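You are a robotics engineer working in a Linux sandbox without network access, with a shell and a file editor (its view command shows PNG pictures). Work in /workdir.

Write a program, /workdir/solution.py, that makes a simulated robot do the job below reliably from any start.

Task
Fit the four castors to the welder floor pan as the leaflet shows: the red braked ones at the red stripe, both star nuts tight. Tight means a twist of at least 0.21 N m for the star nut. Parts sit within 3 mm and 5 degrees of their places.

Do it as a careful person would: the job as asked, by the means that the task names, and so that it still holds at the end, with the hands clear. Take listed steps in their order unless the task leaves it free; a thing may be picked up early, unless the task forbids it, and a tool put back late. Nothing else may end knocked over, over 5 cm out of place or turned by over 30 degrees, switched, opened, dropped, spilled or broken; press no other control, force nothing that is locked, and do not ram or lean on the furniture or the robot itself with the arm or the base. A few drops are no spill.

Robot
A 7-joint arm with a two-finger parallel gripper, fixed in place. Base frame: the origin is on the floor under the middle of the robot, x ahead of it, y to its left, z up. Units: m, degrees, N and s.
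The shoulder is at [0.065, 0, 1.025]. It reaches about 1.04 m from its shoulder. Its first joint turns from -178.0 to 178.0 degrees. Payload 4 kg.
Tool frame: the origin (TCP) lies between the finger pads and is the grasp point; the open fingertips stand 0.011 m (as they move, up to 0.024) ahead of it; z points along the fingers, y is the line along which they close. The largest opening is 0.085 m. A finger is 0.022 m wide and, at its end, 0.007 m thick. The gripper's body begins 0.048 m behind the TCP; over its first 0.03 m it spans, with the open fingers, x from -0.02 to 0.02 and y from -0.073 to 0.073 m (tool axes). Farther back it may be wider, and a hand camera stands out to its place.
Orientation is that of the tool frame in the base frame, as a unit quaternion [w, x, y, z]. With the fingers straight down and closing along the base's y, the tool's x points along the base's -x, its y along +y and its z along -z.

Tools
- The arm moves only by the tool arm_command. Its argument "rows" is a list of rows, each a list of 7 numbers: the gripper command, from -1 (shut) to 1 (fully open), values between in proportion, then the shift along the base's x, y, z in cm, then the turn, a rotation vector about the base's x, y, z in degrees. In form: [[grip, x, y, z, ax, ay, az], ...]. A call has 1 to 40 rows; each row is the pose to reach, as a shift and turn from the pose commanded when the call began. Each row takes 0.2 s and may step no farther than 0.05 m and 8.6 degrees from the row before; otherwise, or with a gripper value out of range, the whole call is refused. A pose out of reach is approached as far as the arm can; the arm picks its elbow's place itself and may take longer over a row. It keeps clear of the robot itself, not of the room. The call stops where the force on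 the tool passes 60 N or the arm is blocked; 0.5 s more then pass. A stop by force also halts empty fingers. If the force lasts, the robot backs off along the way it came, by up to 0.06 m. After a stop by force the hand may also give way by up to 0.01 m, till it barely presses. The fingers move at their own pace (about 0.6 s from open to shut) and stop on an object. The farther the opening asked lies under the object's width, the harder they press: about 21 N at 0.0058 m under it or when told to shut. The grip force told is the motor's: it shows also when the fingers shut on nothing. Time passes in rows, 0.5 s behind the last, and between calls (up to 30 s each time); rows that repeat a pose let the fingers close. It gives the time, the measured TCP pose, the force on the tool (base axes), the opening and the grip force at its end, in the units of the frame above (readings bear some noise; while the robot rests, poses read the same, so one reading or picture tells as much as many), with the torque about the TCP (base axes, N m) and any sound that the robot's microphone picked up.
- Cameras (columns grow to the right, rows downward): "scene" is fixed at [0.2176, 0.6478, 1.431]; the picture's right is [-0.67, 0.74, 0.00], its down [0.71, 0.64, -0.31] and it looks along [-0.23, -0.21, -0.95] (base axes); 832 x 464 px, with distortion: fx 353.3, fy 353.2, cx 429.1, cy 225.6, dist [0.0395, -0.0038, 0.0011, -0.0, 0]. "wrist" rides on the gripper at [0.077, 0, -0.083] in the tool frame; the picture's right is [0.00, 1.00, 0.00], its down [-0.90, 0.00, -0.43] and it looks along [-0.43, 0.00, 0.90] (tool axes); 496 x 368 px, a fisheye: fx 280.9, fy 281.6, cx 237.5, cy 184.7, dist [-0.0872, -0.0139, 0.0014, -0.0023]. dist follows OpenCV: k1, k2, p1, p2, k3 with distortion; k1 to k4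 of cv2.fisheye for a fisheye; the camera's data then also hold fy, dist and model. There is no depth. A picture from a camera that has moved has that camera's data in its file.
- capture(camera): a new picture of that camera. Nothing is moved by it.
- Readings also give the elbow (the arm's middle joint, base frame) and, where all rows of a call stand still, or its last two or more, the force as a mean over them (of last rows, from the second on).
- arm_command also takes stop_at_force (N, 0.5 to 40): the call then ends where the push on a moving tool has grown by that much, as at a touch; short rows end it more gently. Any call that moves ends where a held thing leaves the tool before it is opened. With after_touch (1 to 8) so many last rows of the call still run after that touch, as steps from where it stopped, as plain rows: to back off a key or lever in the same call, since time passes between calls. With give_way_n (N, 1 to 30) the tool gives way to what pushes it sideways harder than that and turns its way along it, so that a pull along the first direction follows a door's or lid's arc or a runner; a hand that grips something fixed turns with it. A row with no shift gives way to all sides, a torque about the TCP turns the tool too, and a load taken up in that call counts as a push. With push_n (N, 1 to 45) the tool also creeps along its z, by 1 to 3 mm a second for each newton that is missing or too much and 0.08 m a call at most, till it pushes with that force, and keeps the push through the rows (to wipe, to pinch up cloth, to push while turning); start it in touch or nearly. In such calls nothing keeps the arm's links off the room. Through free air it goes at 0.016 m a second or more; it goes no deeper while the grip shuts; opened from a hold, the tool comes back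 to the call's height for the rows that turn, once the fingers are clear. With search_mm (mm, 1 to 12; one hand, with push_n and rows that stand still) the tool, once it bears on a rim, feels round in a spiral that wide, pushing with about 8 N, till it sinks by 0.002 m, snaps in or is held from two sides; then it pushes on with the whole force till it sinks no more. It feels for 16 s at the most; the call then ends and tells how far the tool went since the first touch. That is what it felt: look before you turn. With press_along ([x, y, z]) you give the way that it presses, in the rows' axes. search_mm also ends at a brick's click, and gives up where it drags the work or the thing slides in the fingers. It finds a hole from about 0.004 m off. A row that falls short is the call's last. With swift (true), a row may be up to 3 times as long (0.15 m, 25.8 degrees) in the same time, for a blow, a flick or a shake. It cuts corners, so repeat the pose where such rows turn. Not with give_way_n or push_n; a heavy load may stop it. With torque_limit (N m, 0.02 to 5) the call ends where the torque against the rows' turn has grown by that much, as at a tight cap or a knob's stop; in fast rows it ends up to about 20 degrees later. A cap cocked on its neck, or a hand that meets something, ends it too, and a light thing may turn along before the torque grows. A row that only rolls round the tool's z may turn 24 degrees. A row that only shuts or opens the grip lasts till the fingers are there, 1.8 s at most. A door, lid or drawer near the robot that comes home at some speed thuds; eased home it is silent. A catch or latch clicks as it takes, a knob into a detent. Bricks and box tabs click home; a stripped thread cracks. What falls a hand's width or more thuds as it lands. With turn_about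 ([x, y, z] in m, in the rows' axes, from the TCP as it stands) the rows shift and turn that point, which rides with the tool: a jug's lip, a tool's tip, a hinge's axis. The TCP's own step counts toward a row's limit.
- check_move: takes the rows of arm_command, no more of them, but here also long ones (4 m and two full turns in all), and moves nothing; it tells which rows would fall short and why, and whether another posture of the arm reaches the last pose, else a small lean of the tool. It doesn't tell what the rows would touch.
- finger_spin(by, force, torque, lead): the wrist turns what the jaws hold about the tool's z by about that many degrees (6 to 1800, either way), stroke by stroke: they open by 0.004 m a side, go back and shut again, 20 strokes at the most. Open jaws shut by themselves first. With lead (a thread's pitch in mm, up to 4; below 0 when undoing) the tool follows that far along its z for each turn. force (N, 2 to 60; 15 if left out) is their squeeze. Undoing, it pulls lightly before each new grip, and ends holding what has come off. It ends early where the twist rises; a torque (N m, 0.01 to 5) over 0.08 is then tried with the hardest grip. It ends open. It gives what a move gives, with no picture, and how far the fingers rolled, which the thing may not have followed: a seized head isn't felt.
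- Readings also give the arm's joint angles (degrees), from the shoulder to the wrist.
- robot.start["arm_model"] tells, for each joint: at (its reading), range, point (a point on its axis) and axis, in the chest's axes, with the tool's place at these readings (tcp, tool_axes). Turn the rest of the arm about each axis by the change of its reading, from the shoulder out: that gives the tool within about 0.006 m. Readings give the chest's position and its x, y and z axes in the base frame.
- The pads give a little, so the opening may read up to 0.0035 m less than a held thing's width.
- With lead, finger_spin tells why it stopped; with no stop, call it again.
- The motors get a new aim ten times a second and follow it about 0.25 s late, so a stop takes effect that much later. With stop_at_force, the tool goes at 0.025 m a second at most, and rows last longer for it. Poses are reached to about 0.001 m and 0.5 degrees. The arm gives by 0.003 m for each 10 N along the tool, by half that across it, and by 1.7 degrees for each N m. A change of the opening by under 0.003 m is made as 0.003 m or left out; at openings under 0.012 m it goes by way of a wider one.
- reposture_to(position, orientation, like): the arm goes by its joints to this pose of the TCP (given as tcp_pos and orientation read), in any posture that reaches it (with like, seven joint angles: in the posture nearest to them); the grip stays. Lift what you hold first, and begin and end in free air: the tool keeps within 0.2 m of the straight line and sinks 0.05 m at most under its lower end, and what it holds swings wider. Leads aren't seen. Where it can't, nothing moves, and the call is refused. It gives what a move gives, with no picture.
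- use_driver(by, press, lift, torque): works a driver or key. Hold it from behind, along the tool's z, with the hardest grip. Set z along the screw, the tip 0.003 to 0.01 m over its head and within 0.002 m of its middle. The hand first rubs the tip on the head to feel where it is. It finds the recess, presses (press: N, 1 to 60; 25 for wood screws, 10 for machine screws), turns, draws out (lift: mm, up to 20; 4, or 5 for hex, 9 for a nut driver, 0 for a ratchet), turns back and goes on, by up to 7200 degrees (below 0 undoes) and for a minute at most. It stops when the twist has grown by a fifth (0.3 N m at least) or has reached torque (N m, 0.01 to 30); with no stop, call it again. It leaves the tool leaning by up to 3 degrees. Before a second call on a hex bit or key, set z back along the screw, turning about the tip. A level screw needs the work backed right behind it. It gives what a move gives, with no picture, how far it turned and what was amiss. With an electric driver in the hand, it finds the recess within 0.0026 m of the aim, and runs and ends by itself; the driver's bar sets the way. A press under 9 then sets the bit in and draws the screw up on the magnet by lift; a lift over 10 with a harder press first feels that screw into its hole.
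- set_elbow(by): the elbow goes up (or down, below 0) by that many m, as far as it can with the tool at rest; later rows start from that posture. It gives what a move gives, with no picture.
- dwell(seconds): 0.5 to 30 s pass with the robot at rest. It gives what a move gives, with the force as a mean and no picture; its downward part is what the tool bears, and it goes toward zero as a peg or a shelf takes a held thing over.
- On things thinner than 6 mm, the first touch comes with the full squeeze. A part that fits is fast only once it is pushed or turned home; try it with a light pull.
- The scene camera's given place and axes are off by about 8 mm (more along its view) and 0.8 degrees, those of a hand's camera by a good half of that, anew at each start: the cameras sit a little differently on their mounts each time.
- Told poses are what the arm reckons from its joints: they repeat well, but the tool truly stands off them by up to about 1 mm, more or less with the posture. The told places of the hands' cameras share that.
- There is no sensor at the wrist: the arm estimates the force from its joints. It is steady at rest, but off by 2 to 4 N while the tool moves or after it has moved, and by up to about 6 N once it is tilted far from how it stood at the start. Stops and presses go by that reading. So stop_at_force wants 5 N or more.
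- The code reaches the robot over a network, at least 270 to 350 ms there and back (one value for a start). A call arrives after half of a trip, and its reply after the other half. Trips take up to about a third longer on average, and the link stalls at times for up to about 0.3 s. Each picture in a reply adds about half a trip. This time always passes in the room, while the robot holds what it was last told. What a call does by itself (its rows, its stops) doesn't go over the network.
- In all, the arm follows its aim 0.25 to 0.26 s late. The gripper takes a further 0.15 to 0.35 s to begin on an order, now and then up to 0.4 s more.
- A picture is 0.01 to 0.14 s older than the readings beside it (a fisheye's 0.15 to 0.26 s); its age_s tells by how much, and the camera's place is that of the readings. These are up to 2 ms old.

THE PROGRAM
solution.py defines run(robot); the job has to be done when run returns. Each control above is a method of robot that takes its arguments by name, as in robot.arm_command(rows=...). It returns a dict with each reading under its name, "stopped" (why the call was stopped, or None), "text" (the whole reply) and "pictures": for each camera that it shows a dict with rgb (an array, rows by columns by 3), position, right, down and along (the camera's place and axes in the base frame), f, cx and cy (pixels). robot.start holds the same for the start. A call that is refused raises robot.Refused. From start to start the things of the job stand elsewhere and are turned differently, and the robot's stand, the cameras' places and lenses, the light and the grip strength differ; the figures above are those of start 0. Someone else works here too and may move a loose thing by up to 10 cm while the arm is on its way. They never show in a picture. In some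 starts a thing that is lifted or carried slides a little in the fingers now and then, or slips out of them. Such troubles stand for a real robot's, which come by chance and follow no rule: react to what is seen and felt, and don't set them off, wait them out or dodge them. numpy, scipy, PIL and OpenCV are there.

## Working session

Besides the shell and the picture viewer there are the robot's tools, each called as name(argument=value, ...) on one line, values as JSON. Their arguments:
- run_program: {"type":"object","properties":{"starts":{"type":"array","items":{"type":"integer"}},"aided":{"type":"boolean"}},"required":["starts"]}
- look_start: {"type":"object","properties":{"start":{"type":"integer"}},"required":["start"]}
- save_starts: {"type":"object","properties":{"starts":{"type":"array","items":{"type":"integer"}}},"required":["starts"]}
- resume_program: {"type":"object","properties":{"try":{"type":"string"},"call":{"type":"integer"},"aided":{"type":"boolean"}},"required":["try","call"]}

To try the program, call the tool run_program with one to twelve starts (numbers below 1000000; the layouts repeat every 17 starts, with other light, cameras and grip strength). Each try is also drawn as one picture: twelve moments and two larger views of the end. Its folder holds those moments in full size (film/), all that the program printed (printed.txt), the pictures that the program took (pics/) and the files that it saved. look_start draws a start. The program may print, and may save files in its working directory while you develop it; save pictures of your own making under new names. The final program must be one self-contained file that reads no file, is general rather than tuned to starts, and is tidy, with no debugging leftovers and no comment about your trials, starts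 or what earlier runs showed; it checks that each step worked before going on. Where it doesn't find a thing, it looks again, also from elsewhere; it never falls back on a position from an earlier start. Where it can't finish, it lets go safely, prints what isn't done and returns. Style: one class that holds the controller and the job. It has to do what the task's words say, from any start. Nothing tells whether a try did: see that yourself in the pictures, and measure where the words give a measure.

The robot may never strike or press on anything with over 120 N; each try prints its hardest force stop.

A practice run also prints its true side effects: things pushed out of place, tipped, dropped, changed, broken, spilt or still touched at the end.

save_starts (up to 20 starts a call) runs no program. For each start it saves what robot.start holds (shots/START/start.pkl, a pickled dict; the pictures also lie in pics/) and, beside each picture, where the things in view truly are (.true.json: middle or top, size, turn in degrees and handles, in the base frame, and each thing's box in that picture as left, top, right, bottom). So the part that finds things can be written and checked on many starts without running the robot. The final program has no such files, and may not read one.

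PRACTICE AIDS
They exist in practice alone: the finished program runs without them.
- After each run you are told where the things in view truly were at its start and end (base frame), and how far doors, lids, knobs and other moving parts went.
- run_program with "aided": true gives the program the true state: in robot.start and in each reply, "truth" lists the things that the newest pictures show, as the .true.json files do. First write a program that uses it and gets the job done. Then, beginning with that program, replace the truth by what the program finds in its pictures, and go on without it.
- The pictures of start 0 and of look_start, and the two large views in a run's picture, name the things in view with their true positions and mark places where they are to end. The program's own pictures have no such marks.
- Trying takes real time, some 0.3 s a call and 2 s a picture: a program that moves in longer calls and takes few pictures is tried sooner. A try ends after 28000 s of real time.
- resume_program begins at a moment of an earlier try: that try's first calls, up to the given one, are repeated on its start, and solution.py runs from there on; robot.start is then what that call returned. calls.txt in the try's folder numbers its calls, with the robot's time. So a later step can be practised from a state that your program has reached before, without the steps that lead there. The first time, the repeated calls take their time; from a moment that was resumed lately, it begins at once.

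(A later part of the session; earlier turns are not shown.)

```bash
cd /workdir; cat > lib.py <<'E'
import numpy as np, cv2, json, pickle
from scipy.spatial.transform import Rotation as Rot
class Cam:
    def __init__(s,p):
        s.rgb=p.get('rgb'); s.pos=np.array(p['position'],float)
        R=np.array([p['right'],p['down'],p['along']],float)
        u,_,v=np.linalg.svd(R); s.R=u@v
        s.fx=p['f']; s.fy=p.get('fy',p['f']); s.cx=p['cx']; s.cy=p['cy']; s.dist=np.array(p['dist'],float); s.fish=p['model']=='fisheye'
        s.K=np.array([[s.fx,0,s.cx],[0,s.fy,s.cy],[0,0,1]])
    def proj(s,P):
        P=np.asarray(P,float); q=(P-s.pos)@s.R.T
        x,y,z=q[...,0],q[...,1],q[...,2]
        if s.fish:
            r=np.hypot(x,y)+1e-12; t=np.arctan2(r,z); k=s.dist; t2=t*t
            d=t*(1+t2*(k[0]+t2*(k[1]+t2*(k[2]+t2*k[3]))))/r
            return np.stack([s.fx*x*d+s.cx,s.fy*y*d+s.cy],-1)
        x=x/z;y=y/z;r2=x*x+y*y;k1,k2,p1,p2,k3=s.dist
        g=1+r2*(k1+r2*(k2+r2*k3))
        return np.stack([s.fx*(x*g+2*p1*x*y+p2*(r2+2*x*x))+s.cx,s.fy*(y*g+p1*(r2+2*y*y)+2*p2*x*y)+s.cy],-1)
    def ray(s,uv):
        uv=np.asarray(uv,float).reshape(-1,1,2)
        n=cv2.fisheye.undistortPoints(uv,s.K,s.dist) if s.fish else cv2.undistortPoints(uv,s.K,s.dist)
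        n=n.reshape(-1,2); d=np.c_[n,np.ones(len(n))]@s.R
        return d/np.linalg.norm(d,axis=1,keepdims=True)
    def plane(s,uv,z):
        d=s.ray(uv); return s.pos+d*((z-s.pos[2])/d[:,2])[:,None]
    def ortho(s,c,z,half,res,yaw=0):
        n=int(round(2*half/res)); a=(np.arange(n)-(n-1)/2)*res
        X,Y=np.meshgrid(a,-a); cs,sn=np.cos(np.radians(yaw)),np.sin(np.radians(yaw))
        P=np.stack([c[0]+cs*X-sn*Y,c[1]+sn*X+cs*Y,np.full_like(X,z)],-1)
        uv=s.proj(P).astype(np.float32)
        return cv2.remap(s.rgb,uv[...,0],uv[...,1],cv2.INTER_CUBIC)
def load(path):
    p=json.load(open(path.replace('.png','.json'))); p['rgb']=cv2.imread(path)[:,:,::-1].copy(); return Cam(p)
def grid(l,c):
    l=list(l)
    while len(l)%c: l.append(np.zeros_like(l[0]))
    return np.vstack([np.hstack(l[i:i+c]) for i in range(0,len(l),c)])
def save(n,rgb): cv2.imwrite(n,np.ascontiguousarray(rgb[:,:,::-1]) if rgb.ndim==3 else rgb)
E
python3 -c "
from lib import *
c=load('shots/2/pics/000_scene.png')
print(c.plane([[409,181],[571,146]],0.73))
for z in (.9,.95,1.0): print(c.plane([[383,44],[604,2]],z))
print(c.plane([[607,52],[445,398],[360,124]],.73))
print(open('shots/2/pics/000_scene.true.json').read()[:3000])
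"
```

```text
[[0.31796481 0.84351362 0.73      ]
 [0.58925237 0.52506097 0.73      ]]
[[0.50769782 0.99604814 0.9       ]
 [0.82556841 0.61743711 0.9       ]]
[[0.46483685 0.96357986 0.95      ]
 [0.75277048 0.6206263  0.95      ]]
[[0.42197588 0.93111159 1.        ]
 [0.67997255 0.6238155  1.        ]]
[[ 0.90750685  0.54032646  0.73      ]
 [-0.06590901  0.55454057  0.73      ]
 [ 0.40143609  1.03251892  0.73      ]]
{"time_s": 0.0, "things": [{"name": "welder floor pan", "centre": [0.326, 0.466, 0.756], "size": [0.26, 0.2, 0.053], "yaw": -44.0, "tilt": 0, "foot_top_z": [0.73, 0.783], "box": [481, 193, 627, 314]}, {"name": "braked castor", "centre": [0.379, 0.226, 0.732], "size": [0.05, 0.05, 0.005], "yaw": 32.0, "tilt": 0, "foot_top_z": [0.73, 0.735], "box": [648, 276, 675, 290]}, {"name": "braked castor", "centre": [0.17, 0.584, 0.732], "size": [0.05, 0.05, 0.005], "yaw": -47.0, "tilt": 0, "foot_top_z": [0.73, 0.735], "box": [462, 276, 489, 303]}, {"name": "clamp bar", "centre": [0.095, 0.744, 0.739], "size": [0.026, 0.091, 0.017], "yaw": 142.0, "tilt": 0, "foot_top_z": [0.73, 0.747], "box": [384, 267, 409, 308]}, {"name": "wide washer", "centre": [0.171, 0.421, 0.746], "size": [0.024, 0.023, 0.002], "yaw": -43.0, "tilt": 0, "foot_top_z": [0.745, 0.747], "box": [541, 318, 553, 330]}, {"name": "plain castor", "centre": [0.371, 0.678, 0.732], "size": [0.05, 0.05, 0.005], "yaw": 115.0, "tilt": 0, "foot_top_z": [0.73, 0.735], "box": [463, 188, 484, 207]}, {"name": "plain castor", "centre": [0.617, 0.365, 0.732], "size": [0.05, 0.05, 0.005], "yaw": -133.0, "tilt": 0, "foot_top_z": [0.73, 0.735], "box": [615, 156, 638, 179]}, {"name": "clamp bar", "centre": [0.456, 0.576, 0.739], "size": [0.026, 0.091, 0.017], "yaw": -137.0, "tilt": 0, "foot_top_z": [0.73, 0.747], "box":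 [506, 177, 544, 194]}, {"name": "wide washer", "centre": [0.213, 0.381, 0.746], "size": [0.024, 0.023, 0.002], "yaw": -43.0, "tilt": 0, "foot_top_z": [0.745, 0.747], "box": [566, 308, 578, 320]}, {"name": "star nut", "centre": [0.067, 0.482, 0.736], "size": [0.028, 0.028, 0.013], "yaw": -167.0, "tilt": 0, "foot_top_z": [0.73, 0.743], "box": [493, 349, 508, 364]}, {"name": "star nut", "centre": [0.29, 0.295, 0.736], "size": [0.028, 0.028, 0.013], "yaw": -157.0, "tilt": 0, "foot_top_z": [0.73, 0.743], "box": [612, 293, 627, 306]}, {"name": "washer rest", "centre": [0.192, 0.401, 0.737], "size": [0.1, 0.044, 0.015], "yaw": -43.0, "tilt": 0, "foot_top_z": [0.73, 0.745], "box": [531, 301, 583, 338]}, {"name": "braked castor wheel", "centre": [0.18, 0.574, 0.771], "moves": "turns", "axis": [0.73, 0.68, 0.0], "pivot": [0.18, 0.574, 0.771], "now": -0.0, "shut_open": [0.0, 360.0], "box": [473, 277, 496, 293]}, {"name": "braked castor pedal", "centre": [0.194, 0.559, 0.742], "moves": "turns", "axis": [-0.73, -0.68, 0.0], "pivot": [0.185, 0.569, 0.743], "now": -0.0, "shut_open": [0.0, 24.0]}, {"name": "braked castor fork", "centre": [0.174, 0.58, 0.752], "moves": "turns", "axis": [0.0, 0.0, 1.0], "pivot": [0.17, 0.584, 0.738], "now": 0.0, "shut_open": [0.0, 360.0], "box": [468, 277, 490, 297]}, {"name": "braked castor wheel", "centre": [0.391, 0.234, 0.771], "moves": "turns", "axis": [-0.53, 0.85, 0.0], "pivot": [0.391, 0.234, 0.771], "now": -0.0, "shut_open": [0.0, 360.0], "box": [659, 265, 686, 281]}]}
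```

```bash
cd /workdir; cat > base.py <<'E'
import numpy as np
from scipy.spatial.transform import Rotation as Rot
def q2R(q): return Rot.from_quat([q[1],q[2],q[3],q[0]])
def down(yaw, tilt=0):
    """tool down; yaw = heading of the tool's -x; tilt leans the fingers back towards the camera side"""
    return Rot.from_euler('z',yaw,degrees=True)*Rot.from_euler('y',180+tilt,degrees=True)
CAM=np.array([0.077,0,-0.083])
class B:
    def __init__(s,robot):
        s.r=robot; s.last=robot.start; s.p=np.array(s.last['tcp_pos']); s.R=q2R(s.last['orientation']); s.g=1
    def rows(s,p,R,g,step=0.045,astep=8.0,hold=0):
        d=np.array(p)-s.p; rv=(R*s.R.inv()).as_rotvec(degrees=True)
        n=int(max(1,np.ceil(np.linalg.norm(d)/step),np.ceil(np.linalg.norm(rv)/astep)))
        rows=[[g,*(100*d*i/n),*(rv*i/n)] for i in range(1,n+1)]
        return [[float(x) for x in r] for r in rows+[rows[-1]]*hold]
    def go(s,p,R=None,g=None,step=0.045,astep=8.0,hold=0,**k):
        R=s.R if R is None else R; g=s.g if g is None else g
        o=s.r.arm_command(rows=s.rows(p,R,g,step,astep,hold),**k); s.last=o; s.g=g
        s.p=np.array(p,float); s.R=R
        if o['stopped']: s.p=np.array(o['tcp_pos']); s.R=q2R(o['orientation'])
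        return o
    def look(s,target,dist,R):
        ax=R.apply([-0.4324,0,0.9017])
        s.go(np.array(target)-ax*dist-R.apply(CAM),R)
        return s.r.capture(camera='wrist')
E
cat base.py > solution.py; cat >> solution.py <<'E'
def run(robot):
    b=B(robot)
    c=np.array([0.515,0.733,0.855]); u=np.array([0.648,-0.761,0]); v=np.array([0.39,0.33,0.86])
    R=down(40.5,-33)
    o=b.look(c,0.30,R); print(o['text']); print(b.last['text'], b.last['pictures'].keys())
    for a,h in ((-.15,.05),(-.05,.05),(.05,.05),(.15,.05),(.15,-.05),(.05,-.05),(-.05,-.05),(-.15,-.05)):
        o=b.look(c+a*u+h*v,0.185,R); print(b.last['tcp_pos'],b.p,b.last['stopped'])
    b.go([0.3,0.45,1.0],down(40))
    T=[t for t in robot.start['truth']] if 'truth' in robot.start else []
    for c,y in (((0.17,0.584,0.75),40),((0.17,0.584,0.75),100),((0.379,0.226,0.75),40),((0.617,0.365,.75),40),((0.326,0.466,.75),40),((0.192,0.401,.745),40),((0.29,0.295,.74),40),((0.456,0.576,.74),40)):
        R=down(y); o=b.look(c,0.2,R)
E
```

```text
(no output)
```

run_program(starts=[2], aided=true)

```text
start 2: the program ran to its end; ended at 49 s after 35 calls; force stops 0; side effects: none; picture: runs/003_start2/film.png
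truly, at the start (base frame, m): welder floor pan middle [0.326, 0.466, 0.756], turned -44.0 degrees; braked castor middle [0.379, 0.226, 0.732], turned 32.0 degrees; braked castor middle [0.17, 0.584, 0.732], turned -47.0 degrees; clamp bar middle [0.095, 0.744, 0.739], turned 142.0 degrees; wide washer middle [0.171, 0.421, 0.746], turned -43.0 degrees; plain castor middle [0.371, 0.678, 0.732], turned 115.0 degrees; plain castor middle [0.617, 0.365, 0.732], turned -133.0 degrees; clamp bar middle [0.456, 0.576, 0.739], turned -137.0 degrees; wide washer middle [0.213, 0.381, 0.746], turned -43.0 degrees; star nut middle [0.067, 0.482, 0.736], turned -167.0 degrees; star nut middle [0.29, 0.295, 0.736], turned -157.0 degrees; washer rest middle [0.192, 0.401, 0.737], turned -43.0 degrees; braked castor wheel middle [0.18, 0.574, 0.771], turned to -0.0 degrees (shut 0.0, open 360.0); braked castor pedal middle [0.194, 0.559, 0.742], turned to -0.0 degrees (shut 0.0, open 24.0); braked castor fork middle [0.174, 0.58, 0.752], turned to 0.0 degrees (shut 0.0, open 360.0); braked castor wheel middle [0.391, 0.234, 0.771], turned to -0.0 degrees (shut 0.0, open 360.0)
truly, at the end (base frame, m): welder floor pan middle [0.326, 0.466, 0.756], turned -44.0 degrees; braked castor middle [0.379, 0.226, 0.732], turned 32.0 degrees; braked castor middle [0.17, 0.584, 0.732], turned -47.0 degrees; clamp bar middle [0.095, 0.744, 0.739], turned 142.0 degrees; wide washer middle [0.171, 0.421, 0.746], turned -43.0 degrees; plain castor middle [0.371, 0.678, 0.732], turned 115.0 degrees; plain castor middle [0.617, 0.365, 0.732], turned -133.0 degrees; clamp bar middle [0.456, 0.576, 0.739], turned -137.0 degrees; wide washer middle [0.213, 0.381, 0.746], turned -43.0 degrees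; star nut middle [0.067, 0.482, 0.736], turned -167.0 degrees; star nut middle [0.29, 0.295, 0.736], turned -157.0 degrees; plain castor wheel middle [0.365, 0.69, 0.771], turned to -0.0 degrees (shut 0.0, open 360.0); plain castor fork middle [0.369, 0.682, 0.752], turned to 0.0 degrees (shut 0.0, open 360.0); castor base leaflet middle [0.543, 0.739, 0.863], turned -50.0 degrees; braked castor pedal middle [0.194, 0.559, 0.742], turned to -0.0 degrees (shut 0.0, open 24.0); plain castor wheel middle [0.607, 0.355, 0.771], turned to -0.0 degrees (shut 0.0, open 360.0)
truly, parts that move: braked castor wheel turns from 0 (shut) to 360 (open) degrees: -0 at the start, -0 to -0 on the way, -0 at the end; braked castor pedal turns from 0 (shut) to 24 (open) degrees: -0 at the start, -0 to -0 on the way, -0 at the end; braked castor fork turns from 0 (shut) to 360 (open) degrees: 0 at the start, 0 to 0 on the way, 0 at the end; braked castor wheel turns from 0 (shut) to 360 (open) degrees: -0 at the start, -0 to -0 on the way, -0 at the end; plain castor wheel turns from 0 (shut) to 360 (open) degrees: -0 at the start, -0 to -0 on the way, -0 at the end; plain castor fork turns from 0 (shut) to 360 (open) degrees: 0 at the start, 0 to 0 on the way, 0 at the end; braked castor wheel turns from 0 (shut) to 360 (open) degrees: -0 at the start, -0 to -0 on the way, -0 at the end; plain castor wheel turns from 0 (shut) to 360 (open) degrees: -0 at the start, -0 to -0 on the way, -0 at the end
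taken
time_s: 2.5
tcp_pos: [0.4038, 0.6383, 0.9839]
orientation: [0.267, -0.334, 0.899, 0.1]
ft_force: [-0.3, -3.4, -1.1]
ft_torque: [0.26, -0.07, 0.0]
opening: 0.0853
grip_force: 0.2
joint angles: [66.5, 40.5, -2.2, 68.4, 23.3, 43.3, 139.8]
elbow: [0.1739, 0.248, 1.345]
joints allow a turn about the tool's z of: [360.0, -50.0]
chest position: [-0.0001, 0.0, 1.025]
chest axes: [[1.0, 0.0, 0.0], [0.0, 1.0, 0.0], [0.0, 0.0, 1.0]] dict_keys([])
[0.4009, 0.7845, 0.9702] [0.40067913 0.83237282 0.96666211] None
[0.4653, 0.708, 0.9703] [0.46547913 0.75627282 0.96666211] None
[0.5306, 0.6319, 0.9701] [0.53027913 0.68017282 0.96666211] None
[0.5955, 0.5558, 0.97] [0.59507913 0.60407282 0.96666211] None
[0.5571, 0.5223, 0.884] [0.55607913 0.57107282 0.88066211] None
[0.4925, 0.5979, 0.8843] [0.49127913 0.64717282 0.88066211] None
[0.4274, 0.6744, 0.8841] [0.42647913 0.72327282 0.88066211] None
[0.3631, 0.7509, 0.8852] [0.36167913 0.79937282 0.88066211] None
```

```bash
cd /workdir; ls runs/003_start2 runs/003_start2/pics; head -c 2500 runs/003_start2/calls.txt; python3 -c "
from base import *
R=down(40.5,-33);c=np.array([0.515,0.733,0.855]);print(c-R.apply([-0.4324,0,0.9017])*.3-R.apply(CAM), R.as_quat())
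"
```

```text
runs/003_start2:
calls.txt
film
film.png
pics
printed.txt
solution.py

runs/003_start2/pics:
000_scene.json
000_scene.png
000_wrist.json
000_wrist.png
002_wrist.json
002_wrist.png
005_wrist.json
005_wrist.png
007_wrist.json
007_wrist.png
010_wrist.json
010_wrist.png
012_wrist.json
012_wrist.png
014_wrist.json
014_wrist.png
017_wrist.json
017_wrist.png
019_wrist.json
019_wrist.png
022_wrist.json
022_wrist.png
026_wrist.json
026_wrist.png
028_wrist.json
028_wrist.png
031_wrist.json
031_wrist.png
033_wrist.json
033_wrist.png
036_wrist.json
036_wrist.png
038_wrist.json
038_wrist.png
040_wrist.json
040_wrist.png
043_wrist.json
043_wrist.png
1 2.5 s arm_command
2 2.8 s capture
3 5.3 s arm_command
4 5.7 s capture
5 8.4 s arm_command
6 8.7 s capture
7 10.5 s arm_command
8 10.9 s capture
9 12.6 s arm_command
10 13.0 s capture
11 15.3 s arm_command
12 15.6 s capture
13 17.9 s arm_command
14 18.2 s capture
15 20.0 s arm_command
16 20.3 s capture
17 22.6 s arm_command
18 23.0 s capture
19 26.5 s arm_command
20 28.6 s arm_command
21 28.9 s capture
22 31.5 s arm_command
23 31.9 s capture
24 35.0 s arm_command
25 35.4 s capture
26 37.3 s arm_command
27 37.6 s capture
28 40.0 s arm_command
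29 40.3 s capture
30 42.2 s arm_command
31 42.5 s capture
32 44.3 s arm_command
33 44.6 s capture
34 48.1 s arm_command
35 48.4 s capture
[0.40372221 0.63795979 0.98354575] [-0.33186386  0.89955637  0.09830256  0.26646074]
```

View /workdir/runs/003_start2/film.png

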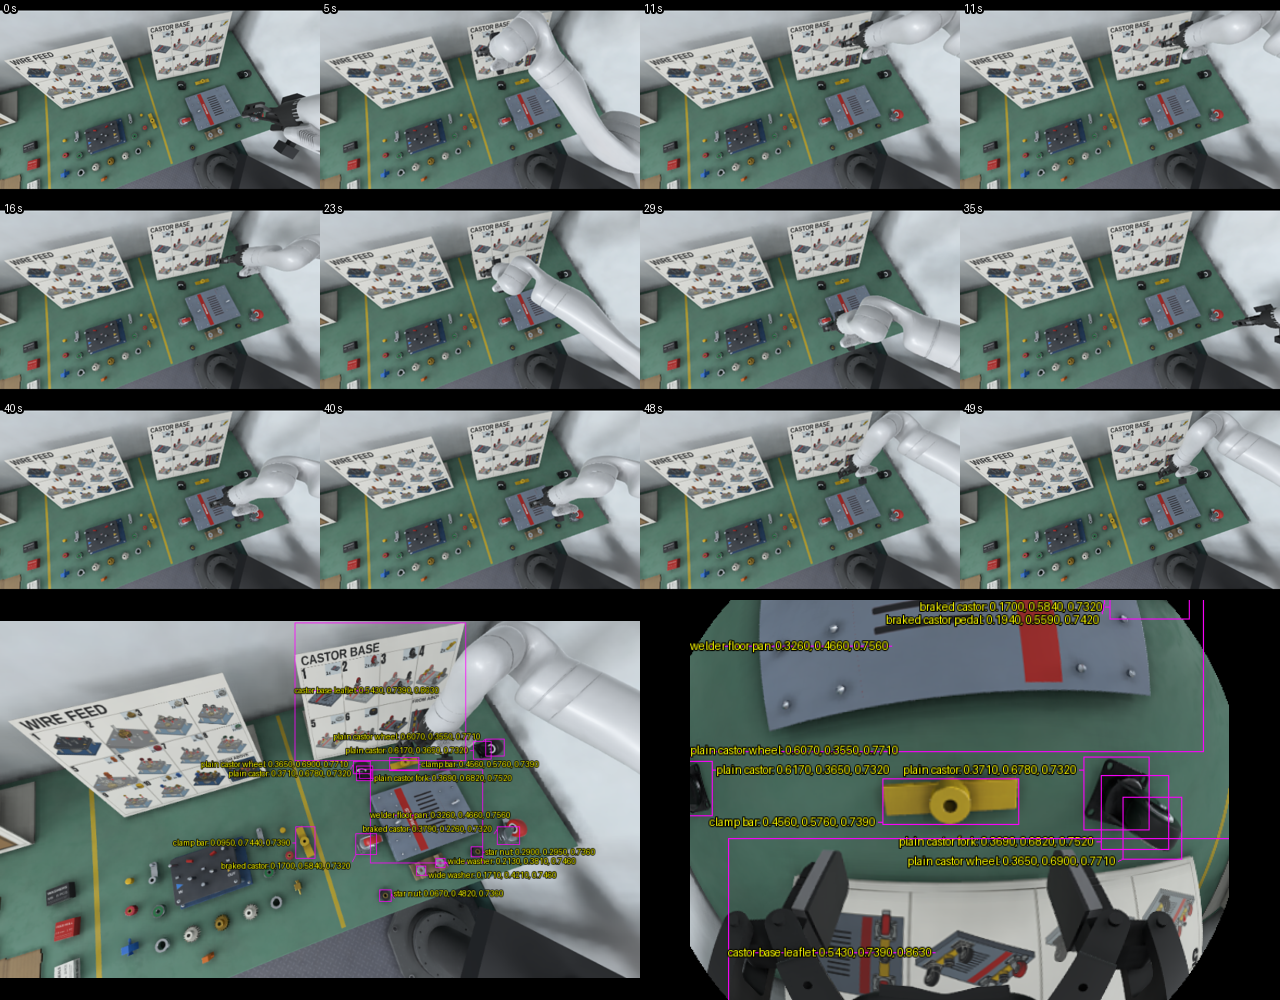

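```bash
cd /workdir; python3 -c "
from lib import *
import glob
fs=sorted(glob.glob('runs/003_start2/pics/0*_wrist.png'))[1:]
ims=[load(f).rgb[::-1,::-1] for f in fs]
up=lambda i:cv2.resize(i,None,fx=2,fy=2,interpolation=cv2.INTER_CUBIC)
save('tmp/a.png',grid([up(i) for i in ims[1:5]],2)); save('tmp/b.png',grid([up(i) for i in ims[5:9]],2))
save('tmp/c.png',grid([up(i[::-1,::-1]) for i in ims[9:13]],2)); save('tmp/d.png',grid([up(i[::-1,::-1]) for i in ims[13:17]],2))
"
```

```text
(no output)
```

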